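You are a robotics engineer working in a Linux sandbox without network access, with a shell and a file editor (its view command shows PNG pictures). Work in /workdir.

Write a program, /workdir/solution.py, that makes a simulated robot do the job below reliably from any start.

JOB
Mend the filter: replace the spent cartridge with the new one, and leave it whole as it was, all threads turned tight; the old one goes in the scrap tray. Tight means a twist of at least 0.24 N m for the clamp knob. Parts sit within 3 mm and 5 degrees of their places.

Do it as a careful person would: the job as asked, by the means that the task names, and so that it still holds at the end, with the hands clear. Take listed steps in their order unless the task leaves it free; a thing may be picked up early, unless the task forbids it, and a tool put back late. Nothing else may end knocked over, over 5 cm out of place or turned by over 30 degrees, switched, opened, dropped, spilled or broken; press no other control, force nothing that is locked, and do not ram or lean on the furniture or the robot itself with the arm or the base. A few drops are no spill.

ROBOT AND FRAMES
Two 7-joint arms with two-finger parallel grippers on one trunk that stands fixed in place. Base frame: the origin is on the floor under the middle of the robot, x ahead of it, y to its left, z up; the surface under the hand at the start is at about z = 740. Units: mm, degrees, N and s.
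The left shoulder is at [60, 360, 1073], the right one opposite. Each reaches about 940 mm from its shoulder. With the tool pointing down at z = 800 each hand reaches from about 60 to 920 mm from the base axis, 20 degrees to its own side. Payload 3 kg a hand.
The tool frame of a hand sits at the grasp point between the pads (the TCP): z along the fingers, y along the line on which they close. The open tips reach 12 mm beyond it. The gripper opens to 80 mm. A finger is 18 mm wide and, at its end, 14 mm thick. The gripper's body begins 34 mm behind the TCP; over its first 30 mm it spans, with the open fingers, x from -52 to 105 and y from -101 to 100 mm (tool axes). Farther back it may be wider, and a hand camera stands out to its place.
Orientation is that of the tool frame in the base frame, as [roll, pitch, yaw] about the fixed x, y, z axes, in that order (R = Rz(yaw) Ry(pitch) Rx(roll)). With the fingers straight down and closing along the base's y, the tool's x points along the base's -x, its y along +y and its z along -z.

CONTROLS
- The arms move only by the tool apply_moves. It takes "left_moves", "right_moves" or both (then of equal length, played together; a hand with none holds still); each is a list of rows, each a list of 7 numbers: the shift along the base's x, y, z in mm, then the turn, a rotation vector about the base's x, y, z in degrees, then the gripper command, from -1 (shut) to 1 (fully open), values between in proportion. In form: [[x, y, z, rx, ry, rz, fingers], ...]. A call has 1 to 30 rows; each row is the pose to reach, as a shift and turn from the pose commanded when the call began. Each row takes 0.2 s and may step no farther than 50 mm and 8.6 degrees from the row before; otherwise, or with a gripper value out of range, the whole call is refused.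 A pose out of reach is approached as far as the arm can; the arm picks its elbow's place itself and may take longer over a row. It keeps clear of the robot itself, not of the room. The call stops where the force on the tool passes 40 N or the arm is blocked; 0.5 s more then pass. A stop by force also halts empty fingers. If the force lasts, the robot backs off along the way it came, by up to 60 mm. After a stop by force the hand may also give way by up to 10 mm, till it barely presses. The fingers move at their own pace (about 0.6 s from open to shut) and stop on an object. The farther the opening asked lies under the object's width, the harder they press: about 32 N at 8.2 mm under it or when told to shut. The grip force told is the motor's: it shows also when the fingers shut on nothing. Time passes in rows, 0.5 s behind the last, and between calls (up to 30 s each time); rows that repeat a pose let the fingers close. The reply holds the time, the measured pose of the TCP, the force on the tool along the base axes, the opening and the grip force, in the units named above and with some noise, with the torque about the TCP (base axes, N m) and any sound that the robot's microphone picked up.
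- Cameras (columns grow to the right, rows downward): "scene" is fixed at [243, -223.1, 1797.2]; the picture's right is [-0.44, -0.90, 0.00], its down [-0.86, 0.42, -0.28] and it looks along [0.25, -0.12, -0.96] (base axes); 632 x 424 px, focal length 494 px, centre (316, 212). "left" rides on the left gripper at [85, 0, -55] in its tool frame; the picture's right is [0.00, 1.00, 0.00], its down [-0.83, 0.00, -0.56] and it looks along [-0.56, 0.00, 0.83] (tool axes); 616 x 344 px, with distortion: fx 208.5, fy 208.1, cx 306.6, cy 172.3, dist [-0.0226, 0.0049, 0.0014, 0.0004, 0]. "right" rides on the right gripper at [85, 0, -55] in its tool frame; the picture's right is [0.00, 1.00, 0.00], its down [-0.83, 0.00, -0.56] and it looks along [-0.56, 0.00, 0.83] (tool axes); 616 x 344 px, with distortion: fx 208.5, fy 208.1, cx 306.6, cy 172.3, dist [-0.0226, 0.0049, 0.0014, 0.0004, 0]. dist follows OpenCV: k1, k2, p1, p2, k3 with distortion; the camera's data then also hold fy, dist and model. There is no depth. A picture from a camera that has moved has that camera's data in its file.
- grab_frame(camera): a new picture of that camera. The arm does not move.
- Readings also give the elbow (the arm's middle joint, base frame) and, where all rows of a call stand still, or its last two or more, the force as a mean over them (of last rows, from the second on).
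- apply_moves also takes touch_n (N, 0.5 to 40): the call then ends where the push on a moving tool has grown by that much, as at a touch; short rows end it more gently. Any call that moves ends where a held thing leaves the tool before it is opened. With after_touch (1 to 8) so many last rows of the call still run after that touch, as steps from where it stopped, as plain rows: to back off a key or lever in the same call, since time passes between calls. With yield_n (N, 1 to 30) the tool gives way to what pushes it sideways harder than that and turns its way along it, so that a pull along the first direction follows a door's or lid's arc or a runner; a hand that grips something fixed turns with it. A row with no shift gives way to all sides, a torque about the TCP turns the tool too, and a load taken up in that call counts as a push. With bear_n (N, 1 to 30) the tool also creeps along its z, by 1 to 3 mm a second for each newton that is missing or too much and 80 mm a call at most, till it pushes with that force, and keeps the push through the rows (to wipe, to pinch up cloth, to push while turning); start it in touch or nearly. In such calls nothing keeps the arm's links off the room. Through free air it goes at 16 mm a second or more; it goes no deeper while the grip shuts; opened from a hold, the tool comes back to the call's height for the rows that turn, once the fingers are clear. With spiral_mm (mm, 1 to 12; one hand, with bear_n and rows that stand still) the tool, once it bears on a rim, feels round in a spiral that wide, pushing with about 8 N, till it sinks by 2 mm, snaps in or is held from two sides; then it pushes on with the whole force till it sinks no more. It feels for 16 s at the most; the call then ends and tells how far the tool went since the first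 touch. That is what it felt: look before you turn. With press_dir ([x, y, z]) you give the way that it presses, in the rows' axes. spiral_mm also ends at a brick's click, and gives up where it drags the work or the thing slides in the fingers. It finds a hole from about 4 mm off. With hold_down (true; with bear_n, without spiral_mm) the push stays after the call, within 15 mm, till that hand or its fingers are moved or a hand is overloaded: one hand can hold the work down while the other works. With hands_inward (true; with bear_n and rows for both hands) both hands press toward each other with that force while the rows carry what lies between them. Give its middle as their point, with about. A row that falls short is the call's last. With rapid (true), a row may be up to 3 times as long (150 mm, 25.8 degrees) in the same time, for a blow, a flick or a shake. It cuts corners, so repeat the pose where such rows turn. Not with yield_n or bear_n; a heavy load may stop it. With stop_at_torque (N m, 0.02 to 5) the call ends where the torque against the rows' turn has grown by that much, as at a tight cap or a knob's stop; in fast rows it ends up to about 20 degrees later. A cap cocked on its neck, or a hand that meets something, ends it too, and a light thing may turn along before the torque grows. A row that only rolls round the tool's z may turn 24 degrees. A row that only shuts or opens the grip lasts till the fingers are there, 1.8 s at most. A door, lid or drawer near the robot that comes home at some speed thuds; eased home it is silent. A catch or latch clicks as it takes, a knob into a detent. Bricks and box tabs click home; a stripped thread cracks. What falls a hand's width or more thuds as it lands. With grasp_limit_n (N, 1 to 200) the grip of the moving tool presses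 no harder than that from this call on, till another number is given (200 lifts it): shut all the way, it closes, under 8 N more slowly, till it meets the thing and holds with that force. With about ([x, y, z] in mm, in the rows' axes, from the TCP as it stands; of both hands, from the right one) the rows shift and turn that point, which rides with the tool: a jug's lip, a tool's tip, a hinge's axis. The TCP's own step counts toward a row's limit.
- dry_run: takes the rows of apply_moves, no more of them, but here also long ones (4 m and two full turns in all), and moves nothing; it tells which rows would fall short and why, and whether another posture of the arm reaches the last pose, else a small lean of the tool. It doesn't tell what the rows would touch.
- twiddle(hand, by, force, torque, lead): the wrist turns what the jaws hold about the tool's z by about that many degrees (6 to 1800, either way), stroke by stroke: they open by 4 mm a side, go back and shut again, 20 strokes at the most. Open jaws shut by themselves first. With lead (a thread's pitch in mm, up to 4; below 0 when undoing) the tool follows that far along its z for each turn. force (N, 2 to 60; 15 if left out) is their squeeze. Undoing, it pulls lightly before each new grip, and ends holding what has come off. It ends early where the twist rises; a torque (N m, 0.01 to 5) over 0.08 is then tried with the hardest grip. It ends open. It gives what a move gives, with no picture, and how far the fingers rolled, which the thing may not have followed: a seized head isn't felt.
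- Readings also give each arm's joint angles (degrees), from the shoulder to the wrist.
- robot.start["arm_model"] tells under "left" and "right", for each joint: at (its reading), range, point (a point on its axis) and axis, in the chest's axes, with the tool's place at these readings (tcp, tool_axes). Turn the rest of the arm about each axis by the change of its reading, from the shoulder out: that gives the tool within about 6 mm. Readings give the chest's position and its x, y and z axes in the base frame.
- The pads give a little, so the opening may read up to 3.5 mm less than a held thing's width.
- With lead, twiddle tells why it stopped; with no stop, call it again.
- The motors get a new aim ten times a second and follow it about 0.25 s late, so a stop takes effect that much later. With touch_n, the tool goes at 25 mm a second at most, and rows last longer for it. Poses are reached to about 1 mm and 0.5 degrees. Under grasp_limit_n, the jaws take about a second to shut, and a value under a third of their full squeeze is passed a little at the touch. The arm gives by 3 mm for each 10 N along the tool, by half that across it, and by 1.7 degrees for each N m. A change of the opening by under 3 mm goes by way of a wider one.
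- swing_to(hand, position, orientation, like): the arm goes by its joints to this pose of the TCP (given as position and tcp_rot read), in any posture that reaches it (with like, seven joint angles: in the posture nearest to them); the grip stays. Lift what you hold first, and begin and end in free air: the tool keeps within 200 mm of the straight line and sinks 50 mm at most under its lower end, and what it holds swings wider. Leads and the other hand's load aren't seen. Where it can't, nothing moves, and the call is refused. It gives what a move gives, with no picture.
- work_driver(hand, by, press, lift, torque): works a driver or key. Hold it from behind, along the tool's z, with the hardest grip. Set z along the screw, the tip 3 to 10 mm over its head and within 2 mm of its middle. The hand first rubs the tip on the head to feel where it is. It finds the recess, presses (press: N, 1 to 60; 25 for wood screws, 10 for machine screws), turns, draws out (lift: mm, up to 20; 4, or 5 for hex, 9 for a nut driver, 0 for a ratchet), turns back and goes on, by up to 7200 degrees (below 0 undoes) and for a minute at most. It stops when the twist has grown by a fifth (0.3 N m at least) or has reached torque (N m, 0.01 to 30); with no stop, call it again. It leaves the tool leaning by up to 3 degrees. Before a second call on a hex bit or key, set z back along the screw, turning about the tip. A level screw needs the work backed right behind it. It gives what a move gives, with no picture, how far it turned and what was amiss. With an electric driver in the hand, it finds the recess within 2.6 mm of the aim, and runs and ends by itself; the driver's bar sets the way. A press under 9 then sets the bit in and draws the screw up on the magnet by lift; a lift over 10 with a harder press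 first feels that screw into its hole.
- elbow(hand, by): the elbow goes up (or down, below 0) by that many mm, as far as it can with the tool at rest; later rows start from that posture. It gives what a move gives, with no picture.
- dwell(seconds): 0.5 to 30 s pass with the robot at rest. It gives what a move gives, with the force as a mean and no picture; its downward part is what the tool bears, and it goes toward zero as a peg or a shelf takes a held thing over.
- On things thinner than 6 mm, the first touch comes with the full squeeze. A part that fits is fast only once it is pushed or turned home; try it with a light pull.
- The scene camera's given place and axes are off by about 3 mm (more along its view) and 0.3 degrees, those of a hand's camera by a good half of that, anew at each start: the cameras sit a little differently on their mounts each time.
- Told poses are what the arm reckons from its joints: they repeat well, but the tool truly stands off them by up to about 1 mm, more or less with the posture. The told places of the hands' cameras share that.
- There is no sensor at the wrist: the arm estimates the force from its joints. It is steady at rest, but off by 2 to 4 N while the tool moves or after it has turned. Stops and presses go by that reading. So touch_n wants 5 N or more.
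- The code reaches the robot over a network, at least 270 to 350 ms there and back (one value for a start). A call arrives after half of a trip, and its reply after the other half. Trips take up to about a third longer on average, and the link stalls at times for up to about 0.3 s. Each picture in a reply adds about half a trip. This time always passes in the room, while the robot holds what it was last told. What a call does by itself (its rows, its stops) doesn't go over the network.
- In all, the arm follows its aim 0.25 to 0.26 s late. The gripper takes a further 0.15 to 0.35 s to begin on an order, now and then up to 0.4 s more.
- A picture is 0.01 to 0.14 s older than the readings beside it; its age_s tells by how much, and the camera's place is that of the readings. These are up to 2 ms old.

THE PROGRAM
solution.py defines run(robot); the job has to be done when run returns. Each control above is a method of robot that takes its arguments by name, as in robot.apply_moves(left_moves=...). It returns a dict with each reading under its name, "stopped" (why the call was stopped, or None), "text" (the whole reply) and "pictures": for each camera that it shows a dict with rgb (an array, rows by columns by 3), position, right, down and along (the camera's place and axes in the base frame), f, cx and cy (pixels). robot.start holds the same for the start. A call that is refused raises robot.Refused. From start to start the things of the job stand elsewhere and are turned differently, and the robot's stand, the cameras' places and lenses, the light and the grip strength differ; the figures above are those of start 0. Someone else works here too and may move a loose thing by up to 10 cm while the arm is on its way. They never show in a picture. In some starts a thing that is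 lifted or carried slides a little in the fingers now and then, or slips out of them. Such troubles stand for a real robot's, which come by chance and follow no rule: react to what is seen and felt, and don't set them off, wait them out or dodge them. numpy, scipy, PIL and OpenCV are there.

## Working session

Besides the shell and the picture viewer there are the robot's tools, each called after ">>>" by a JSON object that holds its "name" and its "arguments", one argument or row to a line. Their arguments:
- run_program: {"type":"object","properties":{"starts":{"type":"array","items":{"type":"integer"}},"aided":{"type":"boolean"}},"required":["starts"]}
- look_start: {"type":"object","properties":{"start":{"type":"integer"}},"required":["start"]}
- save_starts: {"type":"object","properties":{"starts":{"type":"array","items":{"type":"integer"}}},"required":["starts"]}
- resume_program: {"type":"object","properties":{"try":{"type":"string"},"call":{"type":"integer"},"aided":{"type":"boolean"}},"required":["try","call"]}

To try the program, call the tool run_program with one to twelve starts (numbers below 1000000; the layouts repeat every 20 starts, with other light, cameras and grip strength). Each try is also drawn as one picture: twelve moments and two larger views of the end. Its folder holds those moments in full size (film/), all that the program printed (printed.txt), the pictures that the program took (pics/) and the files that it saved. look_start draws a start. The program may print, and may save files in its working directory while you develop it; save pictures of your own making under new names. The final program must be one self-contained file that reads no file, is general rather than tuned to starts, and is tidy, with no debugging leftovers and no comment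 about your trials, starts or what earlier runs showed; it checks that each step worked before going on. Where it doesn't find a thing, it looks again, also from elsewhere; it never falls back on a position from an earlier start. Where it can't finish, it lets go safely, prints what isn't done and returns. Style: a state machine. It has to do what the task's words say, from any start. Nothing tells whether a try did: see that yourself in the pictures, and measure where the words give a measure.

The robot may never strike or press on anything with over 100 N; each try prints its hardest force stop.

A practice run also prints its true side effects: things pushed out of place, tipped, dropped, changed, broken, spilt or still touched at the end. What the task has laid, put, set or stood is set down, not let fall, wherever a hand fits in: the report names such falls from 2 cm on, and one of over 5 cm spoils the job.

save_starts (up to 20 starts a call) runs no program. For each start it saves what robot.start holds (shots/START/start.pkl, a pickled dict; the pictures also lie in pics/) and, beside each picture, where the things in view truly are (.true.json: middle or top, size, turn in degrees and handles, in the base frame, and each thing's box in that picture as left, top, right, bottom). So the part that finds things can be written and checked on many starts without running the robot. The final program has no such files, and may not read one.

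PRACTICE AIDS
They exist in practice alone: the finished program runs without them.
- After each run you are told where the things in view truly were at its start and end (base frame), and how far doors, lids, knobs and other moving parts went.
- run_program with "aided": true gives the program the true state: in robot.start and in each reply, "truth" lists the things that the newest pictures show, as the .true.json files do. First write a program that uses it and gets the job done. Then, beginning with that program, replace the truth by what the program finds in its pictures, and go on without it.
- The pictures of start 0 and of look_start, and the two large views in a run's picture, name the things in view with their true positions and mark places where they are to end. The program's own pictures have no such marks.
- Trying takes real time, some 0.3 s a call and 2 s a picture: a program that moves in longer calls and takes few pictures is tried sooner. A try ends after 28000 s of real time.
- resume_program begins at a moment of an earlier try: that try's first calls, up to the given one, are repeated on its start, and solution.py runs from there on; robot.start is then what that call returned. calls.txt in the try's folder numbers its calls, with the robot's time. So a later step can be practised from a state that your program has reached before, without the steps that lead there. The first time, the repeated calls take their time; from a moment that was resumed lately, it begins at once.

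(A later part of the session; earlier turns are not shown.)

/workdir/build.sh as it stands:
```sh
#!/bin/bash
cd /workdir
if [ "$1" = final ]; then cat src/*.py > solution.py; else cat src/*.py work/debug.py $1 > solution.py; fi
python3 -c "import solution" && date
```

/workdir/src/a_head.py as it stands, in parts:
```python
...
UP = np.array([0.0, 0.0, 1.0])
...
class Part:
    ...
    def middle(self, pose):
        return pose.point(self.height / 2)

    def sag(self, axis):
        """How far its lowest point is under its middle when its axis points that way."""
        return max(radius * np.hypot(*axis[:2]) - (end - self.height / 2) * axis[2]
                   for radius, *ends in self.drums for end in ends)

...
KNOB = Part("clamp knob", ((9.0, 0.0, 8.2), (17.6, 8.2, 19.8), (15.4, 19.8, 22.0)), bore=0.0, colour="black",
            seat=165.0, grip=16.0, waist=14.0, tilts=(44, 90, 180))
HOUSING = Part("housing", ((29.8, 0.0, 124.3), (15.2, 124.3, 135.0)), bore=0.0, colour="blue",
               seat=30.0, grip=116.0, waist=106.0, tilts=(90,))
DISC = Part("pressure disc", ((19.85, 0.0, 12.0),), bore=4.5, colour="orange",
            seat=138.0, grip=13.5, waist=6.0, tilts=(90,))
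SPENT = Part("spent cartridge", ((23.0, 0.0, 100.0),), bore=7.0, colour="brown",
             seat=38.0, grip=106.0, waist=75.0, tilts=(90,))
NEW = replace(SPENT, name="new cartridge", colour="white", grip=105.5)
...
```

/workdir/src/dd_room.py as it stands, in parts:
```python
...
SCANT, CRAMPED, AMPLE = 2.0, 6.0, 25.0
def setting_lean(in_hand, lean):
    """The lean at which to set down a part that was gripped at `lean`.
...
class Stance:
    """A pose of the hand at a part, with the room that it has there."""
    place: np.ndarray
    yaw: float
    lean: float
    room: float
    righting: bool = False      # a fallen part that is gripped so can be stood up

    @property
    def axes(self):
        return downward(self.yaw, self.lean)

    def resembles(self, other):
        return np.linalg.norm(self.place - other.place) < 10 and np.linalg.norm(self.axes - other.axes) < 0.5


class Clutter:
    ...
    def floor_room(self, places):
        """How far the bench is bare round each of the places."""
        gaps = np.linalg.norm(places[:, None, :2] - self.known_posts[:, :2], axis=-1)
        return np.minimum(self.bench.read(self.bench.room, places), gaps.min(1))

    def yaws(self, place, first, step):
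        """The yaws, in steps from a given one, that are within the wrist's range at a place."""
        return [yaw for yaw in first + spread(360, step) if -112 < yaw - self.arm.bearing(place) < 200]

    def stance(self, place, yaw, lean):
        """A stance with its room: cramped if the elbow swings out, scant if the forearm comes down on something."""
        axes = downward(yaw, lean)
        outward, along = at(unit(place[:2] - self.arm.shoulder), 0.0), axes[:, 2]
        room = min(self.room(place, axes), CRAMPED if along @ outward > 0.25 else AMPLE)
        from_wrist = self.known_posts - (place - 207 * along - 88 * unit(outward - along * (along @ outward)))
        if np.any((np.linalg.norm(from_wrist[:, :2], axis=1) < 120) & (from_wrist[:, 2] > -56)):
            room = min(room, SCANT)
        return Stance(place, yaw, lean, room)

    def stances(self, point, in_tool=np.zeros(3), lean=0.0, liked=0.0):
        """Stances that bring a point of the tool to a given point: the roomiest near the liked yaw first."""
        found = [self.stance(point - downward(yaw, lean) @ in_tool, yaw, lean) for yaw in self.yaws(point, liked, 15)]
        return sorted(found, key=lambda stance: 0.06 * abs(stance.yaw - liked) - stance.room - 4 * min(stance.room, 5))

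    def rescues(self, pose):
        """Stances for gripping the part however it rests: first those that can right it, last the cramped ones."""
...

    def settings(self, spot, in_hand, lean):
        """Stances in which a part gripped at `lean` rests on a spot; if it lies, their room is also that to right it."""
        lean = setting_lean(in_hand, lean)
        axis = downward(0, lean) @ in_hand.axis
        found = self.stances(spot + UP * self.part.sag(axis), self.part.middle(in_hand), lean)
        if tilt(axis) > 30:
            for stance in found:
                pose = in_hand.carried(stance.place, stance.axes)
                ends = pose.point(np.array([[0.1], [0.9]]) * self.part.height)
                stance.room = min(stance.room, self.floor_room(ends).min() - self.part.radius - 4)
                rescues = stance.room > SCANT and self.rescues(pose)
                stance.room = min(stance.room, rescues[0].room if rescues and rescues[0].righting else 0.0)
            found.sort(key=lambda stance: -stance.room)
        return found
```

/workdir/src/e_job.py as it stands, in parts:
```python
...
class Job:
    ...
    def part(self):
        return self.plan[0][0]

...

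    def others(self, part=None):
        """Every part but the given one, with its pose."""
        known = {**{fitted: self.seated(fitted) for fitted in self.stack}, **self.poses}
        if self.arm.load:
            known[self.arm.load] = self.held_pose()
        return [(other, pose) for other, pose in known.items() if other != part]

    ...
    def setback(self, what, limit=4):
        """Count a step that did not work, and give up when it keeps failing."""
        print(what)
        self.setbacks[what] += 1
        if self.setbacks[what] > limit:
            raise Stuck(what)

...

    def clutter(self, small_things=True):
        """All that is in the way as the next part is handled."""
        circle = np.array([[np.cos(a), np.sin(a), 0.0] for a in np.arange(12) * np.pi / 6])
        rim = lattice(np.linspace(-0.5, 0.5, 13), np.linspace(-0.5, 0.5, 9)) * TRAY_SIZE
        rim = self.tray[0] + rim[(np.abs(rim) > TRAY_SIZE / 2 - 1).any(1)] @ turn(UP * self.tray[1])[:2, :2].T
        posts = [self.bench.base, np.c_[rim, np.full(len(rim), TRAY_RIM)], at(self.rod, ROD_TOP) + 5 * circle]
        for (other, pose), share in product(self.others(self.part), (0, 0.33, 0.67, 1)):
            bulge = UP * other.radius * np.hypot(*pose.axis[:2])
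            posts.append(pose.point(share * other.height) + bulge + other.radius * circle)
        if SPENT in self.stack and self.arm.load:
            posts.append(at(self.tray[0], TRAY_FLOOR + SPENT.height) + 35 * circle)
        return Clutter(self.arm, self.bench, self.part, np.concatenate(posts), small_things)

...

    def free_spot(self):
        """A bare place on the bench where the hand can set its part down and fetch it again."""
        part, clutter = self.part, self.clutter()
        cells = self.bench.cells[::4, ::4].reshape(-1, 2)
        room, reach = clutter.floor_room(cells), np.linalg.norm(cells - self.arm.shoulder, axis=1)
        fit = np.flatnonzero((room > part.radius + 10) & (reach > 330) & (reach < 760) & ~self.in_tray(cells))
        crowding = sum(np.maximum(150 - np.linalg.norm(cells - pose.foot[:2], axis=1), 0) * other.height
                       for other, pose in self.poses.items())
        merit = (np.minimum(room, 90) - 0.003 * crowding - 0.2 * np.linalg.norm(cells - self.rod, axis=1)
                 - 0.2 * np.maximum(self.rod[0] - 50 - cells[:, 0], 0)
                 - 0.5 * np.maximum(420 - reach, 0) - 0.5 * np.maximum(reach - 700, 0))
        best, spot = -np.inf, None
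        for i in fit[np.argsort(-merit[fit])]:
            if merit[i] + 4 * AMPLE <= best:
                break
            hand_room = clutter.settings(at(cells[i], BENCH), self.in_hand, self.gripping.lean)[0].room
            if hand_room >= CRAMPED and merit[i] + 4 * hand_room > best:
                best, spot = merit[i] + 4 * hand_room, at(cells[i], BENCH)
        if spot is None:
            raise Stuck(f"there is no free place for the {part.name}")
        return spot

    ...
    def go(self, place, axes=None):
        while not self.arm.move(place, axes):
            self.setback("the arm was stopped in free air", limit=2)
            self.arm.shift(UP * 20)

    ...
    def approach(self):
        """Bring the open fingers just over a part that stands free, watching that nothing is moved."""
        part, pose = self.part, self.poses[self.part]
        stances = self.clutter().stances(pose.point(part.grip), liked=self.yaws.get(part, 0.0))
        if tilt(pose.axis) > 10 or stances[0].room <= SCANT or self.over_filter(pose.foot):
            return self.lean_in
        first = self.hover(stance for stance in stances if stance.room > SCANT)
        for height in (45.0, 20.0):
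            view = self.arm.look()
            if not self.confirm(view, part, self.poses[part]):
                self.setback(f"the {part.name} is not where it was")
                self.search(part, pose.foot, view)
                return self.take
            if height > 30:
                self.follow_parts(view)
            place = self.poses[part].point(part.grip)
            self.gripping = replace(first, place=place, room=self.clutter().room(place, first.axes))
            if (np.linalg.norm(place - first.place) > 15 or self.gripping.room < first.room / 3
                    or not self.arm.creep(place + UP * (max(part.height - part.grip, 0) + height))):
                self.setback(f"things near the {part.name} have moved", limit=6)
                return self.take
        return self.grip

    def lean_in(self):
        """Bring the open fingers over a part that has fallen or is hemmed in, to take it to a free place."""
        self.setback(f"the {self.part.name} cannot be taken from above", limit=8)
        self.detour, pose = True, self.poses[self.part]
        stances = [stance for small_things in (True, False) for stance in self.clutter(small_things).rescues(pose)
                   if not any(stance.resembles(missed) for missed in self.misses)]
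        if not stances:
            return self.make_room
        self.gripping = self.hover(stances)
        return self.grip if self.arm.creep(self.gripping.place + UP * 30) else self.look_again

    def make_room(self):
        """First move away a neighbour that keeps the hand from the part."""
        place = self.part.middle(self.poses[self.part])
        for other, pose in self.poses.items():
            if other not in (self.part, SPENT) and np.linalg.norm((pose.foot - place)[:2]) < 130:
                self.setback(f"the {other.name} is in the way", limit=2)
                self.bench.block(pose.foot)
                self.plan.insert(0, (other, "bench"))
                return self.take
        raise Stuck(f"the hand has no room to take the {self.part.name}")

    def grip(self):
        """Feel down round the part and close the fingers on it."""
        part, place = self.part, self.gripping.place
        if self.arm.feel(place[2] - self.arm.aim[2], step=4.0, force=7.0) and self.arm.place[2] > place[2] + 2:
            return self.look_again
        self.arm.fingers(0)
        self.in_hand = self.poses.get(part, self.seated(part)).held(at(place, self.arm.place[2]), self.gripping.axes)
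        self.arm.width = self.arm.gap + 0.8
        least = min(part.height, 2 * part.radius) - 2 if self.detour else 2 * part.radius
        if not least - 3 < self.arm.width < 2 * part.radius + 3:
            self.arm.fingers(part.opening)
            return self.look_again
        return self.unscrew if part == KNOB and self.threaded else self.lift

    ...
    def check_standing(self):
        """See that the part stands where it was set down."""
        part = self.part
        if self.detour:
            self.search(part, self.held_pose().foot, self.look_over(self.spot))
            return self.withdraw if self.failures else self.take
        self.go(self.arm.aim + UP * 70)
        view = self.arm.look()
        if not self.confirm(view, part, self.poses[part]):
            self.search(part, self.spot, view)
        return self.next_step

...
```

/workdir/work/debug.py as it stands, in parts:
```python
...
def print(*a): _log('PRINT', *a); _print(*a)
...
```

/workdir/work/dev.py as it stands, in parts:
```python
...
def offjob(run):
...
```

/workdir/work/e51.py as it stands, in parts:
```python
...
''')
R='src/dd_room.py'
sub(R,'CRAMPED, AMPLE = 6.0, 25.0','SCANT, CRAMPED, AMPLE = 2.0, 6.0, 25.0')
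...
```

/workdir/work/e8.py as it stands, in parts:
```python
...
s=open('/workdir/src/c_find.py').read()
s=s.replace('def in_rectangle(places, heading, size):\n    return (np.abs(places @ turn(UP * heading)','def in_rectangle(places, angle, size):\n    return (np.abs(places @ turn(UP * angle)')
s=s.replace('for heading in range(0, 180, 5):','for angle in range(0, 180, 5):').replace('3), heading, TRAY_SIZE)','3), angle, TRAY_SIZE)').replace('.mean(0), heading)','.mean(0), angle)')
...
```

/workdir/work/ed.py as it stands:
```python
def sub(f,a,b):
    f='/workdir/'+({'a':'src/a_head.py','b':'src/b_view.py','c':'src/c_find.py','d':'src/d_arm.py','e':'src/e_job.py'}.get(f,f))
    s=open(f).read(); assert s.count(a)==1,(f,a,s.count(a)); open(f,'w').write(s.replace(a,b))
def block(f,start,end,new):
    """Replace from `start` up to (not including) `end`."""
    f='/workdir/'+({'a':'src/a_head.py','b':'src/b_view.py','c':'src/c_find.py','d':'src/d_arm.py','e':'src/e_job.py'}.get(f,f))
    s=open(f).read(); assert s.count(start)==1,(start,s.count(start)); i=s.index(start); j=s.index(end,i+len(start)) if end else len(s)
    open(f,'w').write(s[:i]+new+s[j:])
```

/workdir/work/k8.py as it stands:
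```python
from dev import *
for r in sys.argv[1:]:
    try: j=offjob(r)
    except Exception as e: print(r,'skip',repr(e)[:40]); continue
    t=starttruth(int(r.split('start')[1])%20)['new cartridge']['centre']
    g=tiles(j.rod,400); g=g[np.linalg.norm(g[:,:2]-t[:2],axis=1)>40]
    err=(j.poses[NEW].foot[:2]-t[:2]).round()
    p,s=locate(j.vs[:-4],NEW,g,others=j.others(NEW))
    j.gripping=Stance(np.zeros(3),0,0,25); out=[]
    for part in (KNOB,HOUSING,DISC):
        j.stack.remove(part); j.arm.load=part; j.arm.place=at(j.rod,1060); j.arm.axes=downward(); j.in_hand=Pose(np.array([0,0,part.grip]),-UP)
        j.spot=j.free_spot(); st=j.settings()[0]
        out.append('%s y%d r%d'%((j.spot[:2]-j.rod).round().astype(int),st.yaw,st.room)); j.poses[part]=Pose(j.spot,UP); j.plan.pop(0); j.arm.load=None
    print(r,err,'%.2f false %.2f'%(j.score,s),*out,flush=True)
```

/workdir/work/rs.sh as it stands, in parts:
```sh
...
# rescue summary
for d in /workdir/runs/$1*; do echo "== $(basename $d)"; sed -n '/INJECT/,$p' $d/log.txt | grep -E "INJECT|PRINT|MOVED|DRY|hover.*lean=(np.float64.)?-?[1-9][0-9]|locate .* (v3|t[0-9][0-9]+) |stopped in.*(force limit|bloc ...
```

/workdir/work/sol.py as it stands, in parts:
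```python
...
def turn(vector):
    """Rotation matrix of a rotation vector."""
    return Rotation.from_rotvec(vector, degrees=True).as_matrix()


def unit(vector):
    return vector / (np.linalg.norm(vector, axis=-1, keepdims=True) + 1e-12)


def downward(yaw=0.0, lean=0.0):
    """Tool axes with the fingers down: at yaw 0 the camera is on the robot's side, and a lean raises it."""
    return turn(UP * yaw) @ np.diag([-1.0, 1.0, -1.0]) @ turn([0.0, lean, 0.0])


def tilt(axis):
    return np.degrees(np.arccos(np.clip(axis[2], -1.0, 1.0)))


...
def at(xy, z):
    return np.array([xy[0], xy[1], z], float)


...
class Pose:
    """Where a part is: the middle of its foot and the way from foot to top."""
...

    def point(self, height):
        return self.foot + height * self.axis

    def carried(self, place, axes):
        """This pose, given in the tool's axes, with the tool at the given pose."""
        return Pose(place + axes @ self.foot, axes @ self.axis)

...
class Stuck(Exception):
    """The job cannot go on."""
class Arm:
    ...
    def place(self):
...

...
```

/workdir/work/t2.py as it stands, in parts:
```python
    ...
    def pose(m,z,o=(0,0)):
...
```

```bash
cd /workdir/work && (python3 k8.py $(ls ../runs | grep -E '^01[67]') > k8a.txt 2>&1 & python3 k8.py $(ls ../runs | grep -E '^019') > k8b.txt 2>&1; wait); cat k8a.txt k8b.txt
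```

```text
016_start20 [-5.  0.] 0.78 false 0.37 [ 56 152] y0 r25 [-40 200] y0 r25 [ -72 -296] y-60 r25
016_start21 [ 1. -0.] 0.77 false 0.31 [ 40 184] y0 r25 [  40 -120] y-30 r25 [-120   -8] y30 r25
016_start22 [-2.  3.] 0.70 false 0.33 [-56 152] y0 r25 [ 56 168] y0 r25 [-120   72] y0 r25
016_start23 [-3.  0.] 0.81 false 0.32 [  8 184] y0 r25 [ 88 120] y0 r25 [-88 216] y30 r25
016_start24 [-2.  2.] 0.79 false 0.30 [-104   88] y90 r25 [ 72 184] y0 r25 [ -24 -280] y-30 r24
016_start25 [ 1. -1.] 0.88 false 0.34 [  8 168] y0 r25 [104 136] y0 r25 [-104   88] y90 r25
017_start26 [-1. -0.] 0.73 false 0.52 [ 120 -120] y0 r25 [104 120] y0 r25 [-120  -56] y0 r25
017_start27 [ 1. -3.] 0.80 false 0.30 [-104  120] y0 r25 [-120   -8] y0 r25 [-24 216] y-45 r24
017_start28 [ 1. -2.] 0.75 false 0.30 [-104  120] y0 r25 [-120   -8] y0 r25 [-104  216] y-30 r25
017_start29 [-2.  2.] 0.74 false 0.30 [ 56 168] y-15 r25 [ 56 -88] y-15 r25 [-104  216] y-15 r25
017_start30 [-3. -0.] 0.77 false 0.47 [-56 152] y0 r25 [-120  -88] y0 r25 [-120   72] y0 r25
017_start31 [-2. -0.] 0.74 false 0.31 [-120   88] y0 r25 [ 72 120] y0 r25 [-136  -40] y-15 r25
019_start32 [ 1. -3.] 0.69 false 0.42 [  56 -120] y75 r25 [104 136] y0 r25 [-120   -8] y0 r25
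019_start33 [-3. -0.] 0.79 false 0.31 [-104  120] y0 r25 [-120   -8] y0 r25 [-56 200] y0 r25
019_start34 [ 0. -4.] 0.77 false 0.44 [ 56 152] y15 r25 [  88 -104] y0 r25 [152 136] y-60 r25
019_start35 [-2. -1.] 0.83 false 0.32 [ 72 152] y15 r25 [  56 -104] y-15 r25 [-120   88] y15 r25
019_start36 [ 0. -2.] 0.81 false 0.35 [   8 -168] y0 r25 [ 56 184] y0 r25 [  -8 -280] y0 r25
019_start37 [ 1. -3.] 0.82 false 0.34 [ 104 -136] y0 r25 [ 72 136] y0 r25 [ 104 -248] y0 r25
019_start38 [-1.  0.] 0.75 false 0.38 [-72 136] y0 r25 [-120   -8] y0 r25 [-24 216] y-60 r25
019_start39 [-0. -0.] 0.76 false 0.41 [ 88 152] y15 r25 [  88 -104] y0 r25 [-72 120] y-75 r25
```

```bash
cd /workdir/work && cat > e52.py <<'EOF'
from ed import *
sub('e','''    def free_spot(self):''','''    def untried(self, stances):
        return [stance for stance in stances if not any(stance.resembles(missed) for missed in self.misses)]

    def free_spot(self):''')
sub('e','''        stances = [stance for small_things in (True, False) for stance in self.clutter(small_things).rescues(pose)
                   if not any(stance.resembles(missed) for missed in self.misses)]
''','''        stances = self.untried(self.clutter().rescues(pose) + self.clutter(small_things=False).rescues(pose))
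''')
sub('e','''        stances = self.clutter().stances(pose.point(part.grip), liked=self.yaws.get(part, 0.0))
''','''        stances = self.untried(self.clutter().stances(pose.point(part.grip), liked=self.yaws.get(part, 0.0)))
''')
EOF
python3 e52.py; cd ..; ./build.sh
```

```text
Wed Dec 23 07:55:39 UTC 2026
```

>>> {"name": "run_program", "arguments": {
  "starts": [46,47,48,49,50,51,52,53,54,56,57,59],
  "aided": true
}}

```text
start 46: the program ran to its end; ended at 591 s after 267 calls; force stops 0; side effects: none; picture: runs/022_start46/film.png
truly, at the start (base frame, mm): new cartridge middle [557.0, -36.0, 790.0], turned -136.0 degrees; filter housing middle [590.0, -185.0, 837.0], turned -90.0 degrees; clamp knob middle [590.0, -185.0, 916.0], turned -90.0 degrees; scrap tray top [564.0, -371.0, 744.0], turned 65.0 degrees; scrap tray middle [564.0, -371.0, 757.0], turned -115.0 degrees
truly, at the end (base frame, mm): new cartridge middle [590.0, -184.0, 828.0], turned -136.0 degrees; filter housing middle [590.0, -184.0, 837.0], turned -90.0 degrees; clamp knob middle [590.0, -185.0, 916.0], turned 151.0 degrees; spent cartridge middle [559.0, -371.0, 794.0], turned -90.0 degrees; scrap tray top [564.0, -371.0, 744.0], turned 65.0 degrees; scrap tray middle [564.0, -371.0, 757.0], turned -115.0 degrees; water filter leaflet middle [893.0, -340.0, 873.0], turned -92.0 degrees
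tightening the clamp knob
done

start 47: the program ran to its end; ended at 614 s after 289 calls; force stops 0; side effects: none; picture: runs/022_start47/film.png
truly, at the start (base frame, mm): new cartridge middle [549.0, -16.0, 790.0], turned 49.0 degrees; filter housing middle [540.0, -135.0, 837.0], turned -90.0 degrees; clamp knob middle [540.0, -135.0, 916.0], turned -90.0 degrees; scrap tray top [488.0, -291.0, 744.0], turned 111.0 degrees; seal ring middle [480.0, 164.0, 744.0], turned 90.0 degrees; brass collar middle [545.0, 164.0, 746.0], turned 90.0 degrees; tap bonnet middle [610.0, 164.0, 755.0], turned 90.0 degrees; ball washer middle [415.0, 164.0, 745.0], turned 90.0 degrees; scrap tray middle [488.0, -291.0, 757.0], turned -69.0 degrees; seal ring middle [480.0, 222.0, 744.0], turned 90.0 degrees; brass collar middle [545.0, 222.0, 746.0], turned 90.0 degrees; tap bonnet middle [610.0, 222.0, 755.0], turned 90.0 degrees; ball washer middle [415.0, 222.0, 745.0], turned 90.0 degrees; water filter leaflet middle [731.0, -277.0, 873.0], turned -95.0 degrees; seal ring middle [480.0, 280.0, 744.0], turned 90.0 degrees; brass collar middle [545.0, 280.0, 746.0], turned 90.0 degrees
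truly, at the end (base frame, mm): new cartridge middle [540.0, -135.0, 828.0], turned 18.0 degrees; filter housing middle [540.0, -135.0, 837.0], turned -89.0 degrees; clamp knob middle [540.0, -135.0, 916.0], turned 153.0 degrees; spent cartridge middle [484.0, -294.0, 794.0], turned -90.0 degrees; scrap tray top [488.0, -291.0, 744.0], turned 111.0 degrees; scrap tray middle [488.0, -291.0, 757.0], turned -69.0 degrees; water filter leaflet middle [731.0, -277.0, 873.0], turned -95.0 degrees
the housing slipped out of the fingers
tightening the clamp knob
done

start 48: the program ran to its end; ended at 695 s after 312 calls; force stops 0; side effects: none; picture: runs/022_start48/film.png
truly, at the start (base frame, mm): new cartridge middle [580.0, 46.0, 790.0], turned 145.0 degrees; filter housing middle [540.0, -135.0, 837.0], turned -90.0 degrees; clamp knob middle [540.0, -135.0, 916.0], turned -90.0 degrees; scrap tray top [483.0, -313.0, 744.0], turned 101.0 degrees; tap bonnet middle [610.0, 164.0, 755.0], turned 90.0 degrees; tap bonnet middle [610.0, 222.0, 755.0], turned 90.0 degrees; brass collar middle [545.0, 164.0, 746.0], turned 90.0 degrees; drip grille middle [702.0, 197.0, 751.0], turned -90.0 degrees; beer tap leaflet middle [889.0, 220.0, 873.0], turned -90.0 degrees; brass collar middle [545.0, 222.0, 746.0], turned 90.0 degrees; tap bonnet middle [610.0, 280.0, 755.0], turned 90.0 degrees; scrap tray middle [483.0, -313.0, 757.0], turned -79.0 degrees; seal ring middle [480.0, 164.0, 744.0], turned 90.0 degrees; brass collar middle [545.0, 280.0, 746.0], turned 90.0 degrees; seal ring middle [480.0, 222.0, 744.0], turned 90.0 degrees
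truly, at the end (base frame, mm): new cartridge middle [540.0, -136.0, 828.0], turned 145.0 degrees; filter housing middle [540.0, -135.0, 837.0], turned -96.0 degrees; clamp knob middle [540.0, -135.0, 916.0], turned -134.0 degrees; spent cartridge middle [482.0, -316.0, 794.0], turned -90.0 degrees; scrap tray middle [483.0, -313.0, 757.0], turned -79.0 degrees; water filter leaflet middle [721.0, -253.0, 873.0], turned -100.0 degrees
the housing caught on its way down
the clamp knob is not where it was
the clamp knob cannot be taken from above
tightening the clamp knob
done

start 49: the program ran to its end; ended at 577 s after 271 calls; force stops 0; side effects: none; picture: runs/022_start49/film.png
truly, at the start (base frame, mm): new cartridge middle [495.0, -268.0, 790.0], turned -75.0 degrees; filter housing middle [540.0, -385.0, 837.0], turned -90.0 degrees; clamp knob middle [540.0, -385.0, 916.0], turned -90.0 degrees; scrap tray top [477.0, -543.0, 744.0], turned 85.0 degrees; scrap tray middle [477.0, -543.0, 757.0], turned -95.0 degrees; tap bonnet middle [610.0, -28.0, 755.0], turned 90.0 degrees; tap bonnet middle [610.0, -86.0, 755.0], turned 90.0 degrees; tap bonnet middle [610.0, 30.0, 755.0], turned 90.0 degrees; brass collar middle [545.0, -28.0, 746.0], turned 90.0 degrees; brass collar middle [545.0, -86.0, 746.0], turned 90.0 degrees; brass collar middle [545.0, 30.0, 746.0], turned 90.0 degrees; seal ring middle [480.0, -28.0, 744.0], turned 90.0 degrees; seal ring middle [480.0, -86.0, 744.0], turned 90.0 degrees; seal ring middle [480.0, 30.0, 744.0], turned 90.0 degrees; drip grille middle [702.0, -53.0, 751.0], turned -90.0 degrees; ball washer middle [415.0, -28.0, 745.0], turned 90.0 degrees
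truly, at the end (base frame, mm): new cartridge middle [540.0, -385.0, 828.0], turned -60.0 degrees; filter housing middle [541.0, -385.0, 837.0], turned -90.0 degrees; clamp knob middle [540.0, -385.0, 916.0], turned -174.0 degrees; spent cartridge middle [476.0, -544.0, 794.0], turned -90.0 degrees; scrap tray top [477.0, -543.0, 744.0], turned 85.0 degrees; scrap tray middle [477.0, -543.0, 757.0], turned -95.0 degrees; water filter leaflet middle [748.0, -498.0, 873.0], turned -79.0 degrees
the housing caught on its way down
tightening the clamp knob
done

start 50: the program ran to its end; ended at 611 s after 283 calls; force stops 0; side effects: none; picture: runs/022_start50/film.png
truly, at the start (base frame, mm): new cartridge middle [676.0, -84.0, 790.0], turned -67.0 degrees; filter housing middle [590.0, -185.0, 837.0], turned -90.0 degrees; clamp knob middle [590.0, -185.0, 916.0], turned -90.0 degrees; scrap tray top [587.0, -398.0, 744.0], turned 96.0 degrees; ball washer middle [465.0, 114.0, 745.0], turned 90.0 degrees; seal ring middle [530.0, 114.0, 744.0], turned 90.0 degrees
truly, at the end (base frame, mm): new cartridge middle [590.0, -185.0, 828.0], turned -67.0 degrees; filter housing middle [591.0, -185.0, 837.0], turned -94.0 degrees; clamp knob middle [590.0, -185.0, 916.0], turned 149.0 degrees; spent cartridge middle [582.0, -398.0, 794.0], turned -90.0 degrees; scrap tray top [587.0, -398.0, 744.0], turned 96.0 degrees; scrap tray middle [587.0, -398.0, 757.0], turned -84.0 degrees; water filter leaflet middle [815.0, -343.0, 873.0], turned -89.0 degrees
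the housing slipped out of the fingers
tightening the clamp knob
done

start 51: the program ran to its end; ended at 593 s after 270 calls; force stops 0; side effects: none; picture: runs/022_start51/film.png
truly, at the start (base frame, mm): new cartridge middle [612.0, -85.0, 790.0], turned -118.0 degrees; filter housing middle [640.0, -235.0, 837.0], turned -90.0 degrees; clamp knob middle [640.0, -235.0, 916.0], turned -90.0 degrees; scrap tray top [569.0, -392.0, 744.0], turned 125.0 degrees; scrap tray middle [569.0, -392.0, 757.0], turned -55.0 degrees; ball washer middle [515.0, 64.0, 745.0], turned 90.0 degrees
truly, at the end (base frame, mm): new cartridge middle [640.0, -235.0, 828.0], turned -118.0 degrees; filter housing middle [641.0, -235.0, 837.0], turned -90.0 degrees; clamp knob middle [640.0, -235.0, 916.0], turned 153.0 degrees; spent cartridge middle [566.0, -393.0, 794.0], turned -90.0 degrees; scrap tray top [569.0, -392.0, 744.0], turned 125.0 degrees; scrap tray middle [569.0, -392.0, 757.0], turned -55.0 degrees; water filter leaflet middle [826.0, -379.0, 873.0], turned -95.0 degrees
tightening the clamp knob
done

start 52: the program ran to its end; ended at 568 s after 275 calls; force stops 0; side effects: none; picture: runs/022_start52/film.png
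truly, at the start (base frame, mm): new cartridge middle [507.0, 3.0, 790.0], turned -139.0 degrees; filter housing middle [540.0, -135.0, 837.0], turned -90.0 degrees; clamp knob middle [540.0, -135.0, 916.0], turned -90.0 degrees; scrap tray top [486.0, -328.0, 744.0], turned 57.0 degrees; water filter leaflet middle [789.0, -282.0, 873.0], turned -89.0 degrees; scrap tray middle [486.0, -328.0, 757.0], turned -123.0 degrees
truly, at the end (base frame, mm): new cartridge middle [540.0, -134.0, 828.0], turned -136.0 degrees; filter housing middle [540.0, -134.0, 837.0], turned -90.0 degrees; clamp knob middle [540.0, -135.0, 916.0], turned 151.0 degrees; spent cartridge middle [484.0, -330.0, 794.0], turned -90.0 degrees; scrap tray top [486.0, -328.0, 744.0], turned 57.0 degrees; scrap tray middle [486.0, -328.0, 757.0], turned -123.0 degrees; water filter leaflet middle [789.0, -282.0, 873.0], turned -89.0 degrees
tightening the clamp knob
done

start 53: the program ran to its end; ended at 575 s after 259 calls; force stops 0; side effects: none; picture: runs/022_start53/film.png
truly, at the start (base frame, mm): new cartridge middle [584.0, 24.0, 790.0], turned -28.0 degrees; filter housing middle [540.0, -135.0, 837.0], turned -90.0 degrees; clamp knob middle [540.0, -135.0, 916.0], turned -90.0 degrees; scrap tray top [506.0, -308.0, 744.0], turned 92.0 degrees; tap bonnet middle [610.0, 164.0, 755.0], turned 90.0 degrees; tap bonnet middle [610.0, 222.0, 755.0], turned 90.0 degrees; brass collar middle [545.0, 164.0, 746.0], turned 90.0 degrees; brass collar middle [545.0, 222.0, 746.0], turned 90.0 degrees; seal ring middle [480.0, 164.0, 744.0], turned 90.0 degrees; tap bonnet middle [610.0, 280.0, 755.0], turned 90.0 degrees; drip grille middle [702.0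, 197.0, 751.0], turned -90.0 degrees; seal ring middle [480.0, 222.0, 744.0], turned 90.0 degrees; brass collar middle [545.0, 280.0, 746.0], turned 90.0 degrees; ball washer middle [415.0, 164.0, 745.0], turned 90.0 degrees; seal ring middle [480.0, 280.0, 744.0], turned 90.0 degrees; ball washer middle [415.0, 222.0, 745.0], turned 90.0 degrees
truly, at the end (base frame, mm): new cartridge middle [540.0, -136.0, 828.0], turned -27.0 degrees; filter housing middle [540.0, -135.0, 837.0], turned -84.0 degrees; clamp knob middle [540.0, -135.0, 916.0], turned 147.0 degrees; spent cartridge middle [505.0, -307.0, 794.0], turned -86.0 degrees; scrap tray top [506.0, -308.0, 744.0], turned 92.0 degrees; scrap tray middle [506.0, -308.0, 757.0], turned -88.0 degrees; water filter leaflet middle [761.0, -277.0, 873.0], turned -92.0 degrees
tightening the clamp knob
done

start 54: the program ran to its end; ended at 595 s after 270 calls; force stops 0; side effects: none; picture: runs/022_start54/film.png
truly, at the start (base frame, mm): new cartridge middle [513.0, -121.0, 790.0], turned -13.0 degrees; filter housing middle [590.0, -335.0, 837.0], turned -90.0 degrees; clamp knob middle [590.0, -335.0, 916.0], turned -90.0 degrees; scrap tray top [608.0, -535.0, 744.0], turned 66.0 degrees; brass collar middle [595.0, -36.0, 746.0], turned 90.0 degrees; tap bonnet middle [660.0, -36.0, 755.0], turned 90.0 degrees; brass collar middle [595.0, 22.0, 746.0], turned 90.0 degrees; tap bonnet middle [660.0, 22.0, 755.0], turned 90.0 degrees; seal ring middle [530.0, -36.0, 744.0], turned 90.0 degrees; seal ring middle [530.0, 22.0, 744.0], turned 90.0 degrees; ball washer middle [465.0, -36.0, 745.0], turned 90.0 degrees; brass collar middle [595.0, 80.0, 746.0], turned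 90.0 degrees; tap bonnet middle [660.0, 80.0, 755.0], turned 90.0 degrees; ball washer middle [465.0, 22.0, 745.0], turned 90.0 degrees; seal ring middle [530.0, 80.0, 744.0], turned 90.0 degrees
truly, at the end (base frame, mm): new cartridge middle [590.0, -335.0, 828.0], turned -13.0 degrees; filter housing middle [590.0, -334.0, 837.0], turned -90.0 degrees; clamp knob middle [590.0, -335.0, 916.0], turned -172.0 degrees; spent cartridge middle [604.0, -535.0, 794.0], turned -90.0 degrees; scrap tray top [608.0, -535.0, 744.0], turned 66.0 degrees; scrap tray middle [608.0, -535.0, 757.0], turned -114.0 degrees; water filter leaflet middle [847.0, -490.0, 873.0], turned -90.0 degrees
tightening the clamp knob
done

start 56: the program ran to its end; ended at 646 s after 309 calls; force stops 0; side effects: none; picture: runs/022_start56/film.png
truly, at the start (base frame, mm): new cartridge middle [428.0, -46.0, 790.0], turned -91.0 degrees; filter housing middle [490.0, -185.0, 837.0], turned -90.0 degrees; clamp knob middle [490.0, -185.0, 916.0], turned -90.0 degrees; scrap tray top [371.0, -177.0, 744.0], turned -4.0 degrees; ball washer middle [365.0, 114.0, 745.0], turned 90.0 degrees; seal ring middle [430.0, 114.0, 744.0], turned 90.0 degrees
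truly, at the end (base frame, mm): new cartridge middle [490.0, -184.0, 828.0], turned -99.0 degrees; filter housing middle [490.0, -184.0, 837.0], turned -88.0 degrees; clamp knob middle [490.0, -185.0, 916.0], turned 162.0 degrees; spent cartridge middle [373.0, -180.0, 794.0], turned -90.0 degrees; scrap tray top [371.0, -177.0, 744.0], turned -4.0 degrees; scrap tray middle [371.0, -177.0, 757.0], turned 176.0 degrees; water filter leaflet middle [684.0, -285.0, 873.0], turned -81.0 degrees
the pressure disc slipped out of the fingers
the pressure disc is not where it was
tightening the clamp knob
done

start 57: the program ran to its end; ended at 624 s after 286 calls; force stops 0; side effects: none; picture: runs/022_start57/film.png
truly, at the start (base frame, mm): new cartridge middle [363.0, -29.0, 790.0], turned -54.0 degrees; filter housing middle [440.0, -135.0, 837.0], turned -90.0 degrees; clamp knob middle [440.0, -135.0, 916.0], turned -90.0 degrees; scrap tray top [355.0, -325.0, 744.0], turned 62.0 degrees; brass collar middle [445.0, 164.0, 746.0], turned 90.0 degrees; seal ring middle [380.0, 164.0, 744.0], turned 90.0 degrees; tap bonnet middle [510.0, 164.0, 755.0], turned 90.0 degrees; ball washer middle [315.0, 164.0, 745.0], turned 90.0 degrees; brass collar middle [445.0, 222.0, 746.0], turned 90.0 degrees; seal ring middle [380.0, 222.0, 744.0], turned 90.0 degrees; tap bonnet middle [510.0, 222.0, 755.0], turned 90.0 degrees; ball washer middle [315.0, 222.0, 745.0], turned 90.0 degrees; scrap tray middle [355.0, -325.0, 757.0], turned -118.0 degrees; brass collar middle [445.0, 280.0, 746.0], turned 90.0 degrees; seal ring middle [380.0, 280.0, 744.0], turned 90.0 degrees; tap bonnet middle [510.0, 280.0, 755.0], turned 90.0 degrees
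truly, at the end (base frame, mm): new cartridge middle [440.0, -135.0, 828.0], turned -54.0 degrees; filter housing middle [441.0, -135.0, 837.0], turned -90.0 degrees; clamp knob middle [440.0, -135.0, 916.0], turned 148.0 degrees; spent cartridge middle [352.0, -326.0, 794.0], turned -90.0 degrees; scrap tray top [355.0, -325.0, 744.0], turned 62.0 degrees; scrap tray middle [355.0, -325.0, 757.0], turned -118.0 degrees
things near the pressure disc have moved
tightening the clamp knob
done

start 59: the program ran to its end; ended at 1032 s after 433 calls; force stops 0; side effects: none; picture: runs/022_start59/film.png
truly, at the start (base frame, mm): new cartridge middle [520.0, -115.0, 790.0], turned -132.0 degrees; filter housing middle [540.0, -335.0, 837.0], turned -90.0 degrees; clamp knob middle [540.0, -335.0, 916.0], turned -90.0 degrees; scrap tray top [505.0, -543.0, 744.0], turned 80.0 degrees; scrap tray middle [505.0, -543.0, 757.0], turned -100.0 degrees; ball washer middle [415.0, -36.0, 745.0], turned 90.0 degrees; ball washer middle [415.0, 22.0, 745.0], turned 90.0 degrees
truly, at the end (base frame, mm): new cartridge middle [539.0, -224.0, 763.0], turned 35.0 degrees; pressure disc middle [468.0, -423.0, 746.0], turned -30.0 degrees; filter housing middle [452.0, -215.0, 807.0], turned -90.0 degrees; clamp knob middle [661.0, -247.0, 751.0], turned -144.0 degrees; spent cartridge middle [499.0, -545.0, 794.0], turned -90.0 degrees; scrap tray top [505.0, -543.0, 744.0], turned 80.0 degrees; water filter leaflet middle [795.0, -478.0, 873.0], turned -99.0 degrees; scrap tray middle [505.0, -543.0, 757.0], turned -100.0 degrees; blue badge middle [460.0, 545.0, 785.0], turned -90.0 degrees
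the new cartridge slipped out of the fingers
the new cartridge cannot be taken from above
the clamp knob is in the way
the clamp knob cannot be taken from above
the clamp knob cannot be taken from above
the clamp knob cannot be taken from above
the clamp knob cannot be taken from above
the clamp knob cannot be taken from above
the clamp knob cannot be taken from above
the clamp knob cannot be taken from above
the clamp knob cannot be taken from above
the clamp knob cannot be taken from above
cannot go on: the clamp knob cannot be taken from above
not done: clamp knob to the bench; new cartridge to the rod; pressure disc to the rod; housing to the rod; clamp knob to the rod
```

```bash
cd /workdir && grep -nE "slipped" runs/022_start59/log.txt | head; sed -n '/slipped/,$p' runs/022_start59/log.txt | grep -E "PRINT|MOVED|hover|free_spot|locate .* v3" | sed -E 's/ q \[.*el -?[0-9]+//; s/ +/ /g; s/np.float64//g; s/array//; s/(\.[0-9])[0-9]+/\1/g; s/Stance//' | cut -c1-170 | head -24; grep -B14 "slipped" runs/022_start59/log.txt | sed -E 's/ q \[.*el -?[0-9]+//; s/ +/ /g' | cut -c1-260
```

```text
235:151 308.7 PRINT the new cartridge slipped out of the fingers
151 308.7 PRINT the new cartridge slipped out of the fingers
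159 348.3 locate new cartridge v3 t9 -> [ 538.8 -225. 763. ] tilt 90 hd 125 0.6 TRUE [539.0, -224.0, 763.0] foot 735.0 tilt 90 cpu 4
159 348.3 PRINT the new cartridge cannot be taken from above
159 348.3 PRINT the clamp knob is in the way
159 348.3 PRINT the clamp knob cannot be taken from above
163 359.0 hover (place=([ 630.1, -183.7, 759. ]), yaw=(30.0), lean=16, room=(24.8), righting=np.False_)
168 372.9 free_spot [ 660.2 -246.7 740. ]
177 386.7 hover (place=([ 661.6 , -246.7, 759.0]), yaw=(0.0), lean=(15.9), room=(24.6), righting=False)
193 432.4 locate clamp knob v3 t9 -> [ 662.3 -247.9 751. ] tilt 0 hd 0 0.9 TRUE [663.0, -247.0, 751.0] foot 740.0 tilt 0 cpu 6
193 432.4 PRINT the clamp knob cannot be taken from above
197 444.7 hover (place=([ 663.7, -247.9, 759. ]), yaw=(0.0), lean=16, room=(24.2), righting=np.False_)
202 459.1 free_spot [ 660.2 -246.7 740. ]
211 472.2 hover (place=([ 661.6, -246.8, 759.7]), yaw=(0.0), lean=(16.0), room=(25.0), righting=False)
227 517.7 locate clamp knob v3 t9 -> [ 660.5 -248.1 751. ] tilt 0 hd 0 0.8 TRUE [660.0, -247.0, 751.0] foot 740.0 tilt 0 cpu 6
227 517.7 PRINT the clamp knob cannot be taken from above
231 530.5 hover (place=([ 661.8, -248.1, 759. ]), yaw=(0.0), lean=16, room=(24.5), righting=np.False_)
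236 544.8 free_spot [ 660.2 -246.7 740. ]
245 558.2 hover (place=([ 661.6, -246.9 , 759.1]), yaw=(0.0), lean=(16.0), room=(24.7), righting=False)
261 602.0 locate clamp knob v3 t9 -> [ 660.7 -247.5 751. ] tilt 0 hd 0 0.9 TRUE [661.0, -247.0, 751.0] foot 740.0 tilt 0 cpu 7
261 602.0 PRINT the clamp knob cannot be taken from above
265 615.2 hover (place=([ 662.1, -247.5, 759. ]), yaw=(0.0), lean=16, room=(24.7), righting=np.False_)
270 629.5 free_spot [ 660.2 -246.7 740. ]
279 642.8 hover (place=([ 661.5, -246.9, 759.3]), yaw=(0.0), lean=(15.9), room=(25.0), righting=False)
295 685.1 locate clamp knob v3 t9 -> [ 660.5 -247.8 751. ] tilt 0 hd 0 0.8 TRUE [661.0, -247.0, 751.0] foot 740.0 tilt 0 cpu 7
143 293.1 locate clamp knob v1 t1 -> [ 628.95 -184.41 751. ] tilt 0 hd 0 0.91 TRUE [629.0, -184.0, 751.0] foot 740.0 tilt 0 
144 297.4 mv 14 r [520.1, -115.6, 890.7] [179.9, -0.3, -165.2] F [2.4, 2.7, -0.6] gap 61.2 0.1 
145 297.4 pic #21 
145 297.4 locate new cartridge v1 t1 -> [ 520.04 -115.34 790. ] tilt 0 hd 0 0.76 TRUE [520.0, -115.0, 790.0] foot 740.0 tilt 0 
146 299.9 mv 6 r [520.2, -115.5, 865.7] [179.9, -0.3, -165.2] F [-2.1, 0.7, 1.8] gap 61.2 0.1 
146 299.9 STATE grip ('new cartridge', 'rod')
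147 301.9 mv 6 r [520.1, -115.1, 844.9] [179.9, -0.3, -165.2] F [2.1, 0.3, 1.3] gap 61.2 0.0 
148 303.8 mv 1 r [520.0, -115.2, 844.9] [179.9, -0.3, -165.1] F [2.3, -1.1, 0.6] gap 45.2 36.9 
148 303.8 STATE lift ('new cartridge', 'rod')
149 303.8 pic #22 
149 303.8 STATE fit ('new cartridge', 'rod')
150 307.1 mv 8 r [519.7, -116.0, 1050.1] [-180.0, -0.2, -165.1] F [-0.1, -0.8, -2.3] gap 0.0 27.0 heard: thud | stopped in row 8 (right hand): the held thing left the tool; the commanded pose is now the measured one TRUE [539.0, -224.0, 763.0] foot 735.0 tilt 
150 307.1 STATE recover ('new cartridge', 'rod')
151 308.7 mv 1 r [519.8, -116.0, 1050.2] [-180.0, -0.1, -165.1] F [0.0, -0.4, -2.0] gap 61.4 0.1 
151 308.7 PRINT the new cartridge slipped out of the fingers
```

View /workdir/runs/022_start59/film.png

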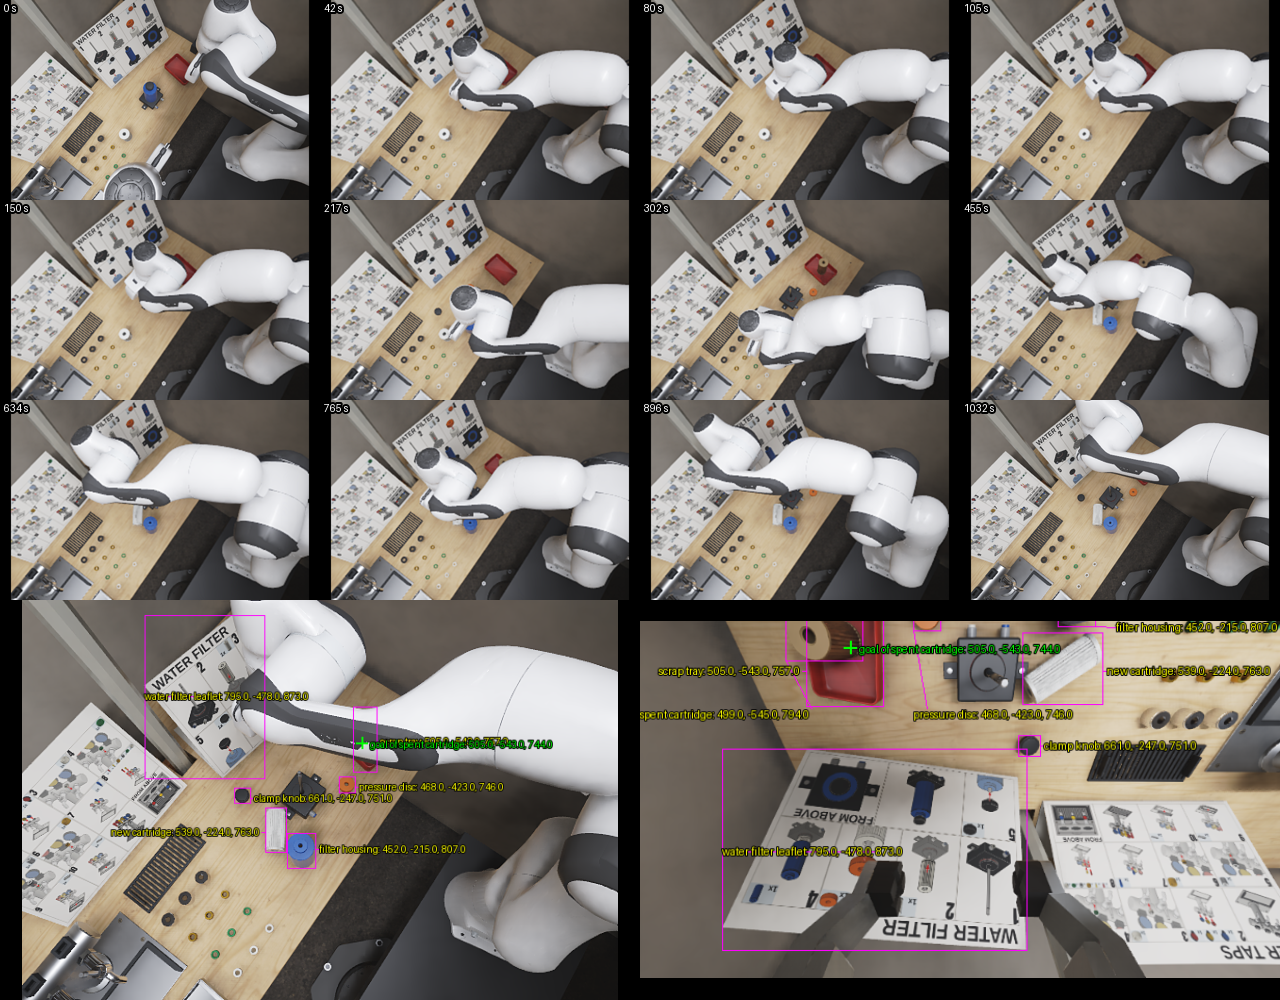

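```bash
cd /workdir/work && cat > e53.py <<'EOF'
from ed import *
R='src/dd_room.py'
sub('b','''    def point(self, height):''','''    @property
    def upright(self):
        return tilt(self.axis) < 10

    def point(self, height):''')
sub(R,'''        room = min(self.room(place, axes), CRAMPED if along @ outward > 0.25 else AMPLE)
        from_wrist = self.known_posts - (place - 207 * along - 88 * unit(outward - along * (along @ outward)))
        if np.any((np.linalg.norm(from_wrist[:, :2], axis=1) < 120) & (from_wrist[:, 2] > -56)):
            room = min(room, SCANT)
        return Stance(place, yaw, lean, room)
''','''        from_wrist = self.known_posts - (place - 207 * along - 88 * unit(outward - along * (along @ outward)))
        forearm_room = np.linalg.norm(from_wrist[from_wrist[:, 2] > -56, :2], axis=1).min(initial=np.inf) - 110
        elbow_room = CRAMPED if along @ outward > 0.25 else AMPLE
        return Stance(place, yaw, lean, min(self.room(place, axes), max(forearm_room, SCANT), elbow_room))
''')
block(R,'    def settings(self, spot, in_hand, lean):',None,'''    def settings(self, spot, in_hand, lean):
        """Stances in which a part gripped at `lean` rests on a spot; their room is also that to take it up again."""
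        lean = setting_lean(in_hand, lean)
        axis = downward(0, lean) @ in_hand.axis
        found = self.stances(spot + UP * self.part.sag(axis), self.part.middle(in_hand), lean)
        if tilt(axis) > 30:
            rooms = [self.righting_room(in_hand.carried(s.place, s.axes)) if s.room > SCANT else 0.0 for s in found]
        elif abs(lean) > 10:
            rooms = [self.stances(spot + UP * self.part.grip)[0].room] * len(found)
        else:
            return found
        return sorted((replace(s, room=min(s.room, room)) for s, room in zip(found, rooms)), key=lambda s: -s.room)

    def righting_room(self, pose):
        """The room that there would be for the part to lie so, and for the hand to stand it up."""
        room = self.floor_room(pose.point(np.array([[0.1], [0.9]]) * self.part.height)).min() - self.part.radius - 4
        rescues = room > SCANT and self.rescues(pose)
        return min(room, rescues[0].room) if rescues and rescues[0].righting else 0.0
''')
sub('e','''    def others(self, part=None):
        """Every part but the given one, with its pose."""''','''    def others(self, *parts):
        """Every part but the given ones, with its pose."""''')
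sub('e','for other, pose in known.items() if other != part]','for other, pose in known.items() if other not in parts]')
sub('e','def clutter(self, small_things=True):','def clutter(self, small_things=True, without=None):')
sub('e','product(self.others(self.part), (0,','product(self.others(self.part, without), (0,')
sub('e','''        crowding = sum(np.maximum(150 - np.linalg.norm(cells - pose.foot[:2], axis=1), 0) * other.height
                       for other, pose in self.poses.items())
        merit = (np.minimum(room, 90) - 0.003 * crowding - 0.2 * np.linalg.norm(cells - self.rod, axis=1)
                 - 0.2 * np.maximum(self.rod[0] - 50 - cells[:, 0], 0)
                 - 0.5 * np.maximum(420 - reach, 0) - 0.5 * np.maximum(reach - 700, 0))
''','''        merit = (np.minimum(room, 90) - 0.2 * np.linalg.norm(cells - self.rod, axis=1)
                 - 0.2 * np.maximum(self.rod[0] - 50 - cells[:, 0], 0) - 0.5 * abs(reach - np.clip(reach, 420, 700)))
        for other, pose in self.poses.items():
            nearness = np.maximum(150 - np.linalg.norm(cells - other.middle(pose)[:2], axis=1), 0)
            merit -= nearness * (0.003 * other.height if pose.upright else 5.0)
''')
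sub('e','if tilt(pose.axis) > 10 or stances','if not pose.upright or stances')
block('e','    def make_room(self):','    def grip(self):','''    def make_room(self):
        """First move away a neighbour that keeps the hand from the part."""
        for other, pose in self.others(self.part, SPENT, *self.stack):
            if self.untried(self.clutter(small_things=False, without=other).rescues(self.poses[self.part])):
                self.setback(f"the {other.name} is in the way", limit=2)
                self.bench.block(pose.foot)
                self.plan.insert(0, (other, "bench"))
                return self.take
        raise Stuck(f"the hand has no room to take the {self.part.name}")

''')
sub('e','''            return self.withdraw if self.failures else self.take
        self.go(self.arm.aim + UP * 70)''','''            if self.failures:
                return self.withdraw
            return self.next_step if self.plan[0] == (part, "bench") and self.poses[part].upright else self.take
        self.go(self.arm.aim + UP * 70)''')
EOF
python3 e53.py; cat > p3.py <<'EOF'
from dev import *
j=offjob('022_start59'); j.stack=[]; j.misses=[]; j.plan=[(NEW,'rod')]
ax=turn(UP*125)@[1.,0,0]
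j.poses={KNOB:Pose(at((629,-184),740),UP),HOUSING:Pose(at((452,-215),740),UP),DISC:Pose(at((468,-423),740),UP),SPENT:Pose(at((499,-545),744),UP),NEW:Pose(np.array([538.8,-225,763])-50*ax,ax)}
for sg in (1,-1):
  j.poses[NEW]=Pose(np.array([538.8,-225,763])-50*ax*sg,ax*sg)
  for w in (None,KNOB,HOUSING,DISC):
    print(w and w.name,[(s.place.round(),round(s.yaw),s.lean,round(s.room),bool(s.righting)) for s in j.clutter(False,w).rescues(j.poses[NEW])][:4])
j.plan=[(HOUSING,'bench')]; j.poses.pop(HOUSING); j.gripping=Stance(np.zeros(3),0,0,25); j.in_hand=Pose(np.array([0,0,116.]),-UP); j.bench.block(np.array([452,-215]))
print(j.free_spot())
EOF
python3 p3.py
```

```text
None []
clamp knob []
housing [(array([ 523., -202.,  767.]), -55, -32, 25, True), (array([ 522., -201.,  766.]), 125, 50, 25, True), (array([ 524., -205.,  768.]), -55, 0, 25, False), (array([ 524., -205.,  768.]), 125, 0, 25, False)]
pressure disc []
None []
clamp knob []
housing [(array([ 524., -205.,  768.]), -55, 0, 25, False), (array([ 524., -205.,  768.]), 125, 0, 25, False), (array([ 524., -203.,  768.]), -55, -16, 25, False), (array([ 524., -203.,  768.]), 125, 16, 25, False)]
pressure disc []
[ 628.23 -438.76  740.  ]
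```

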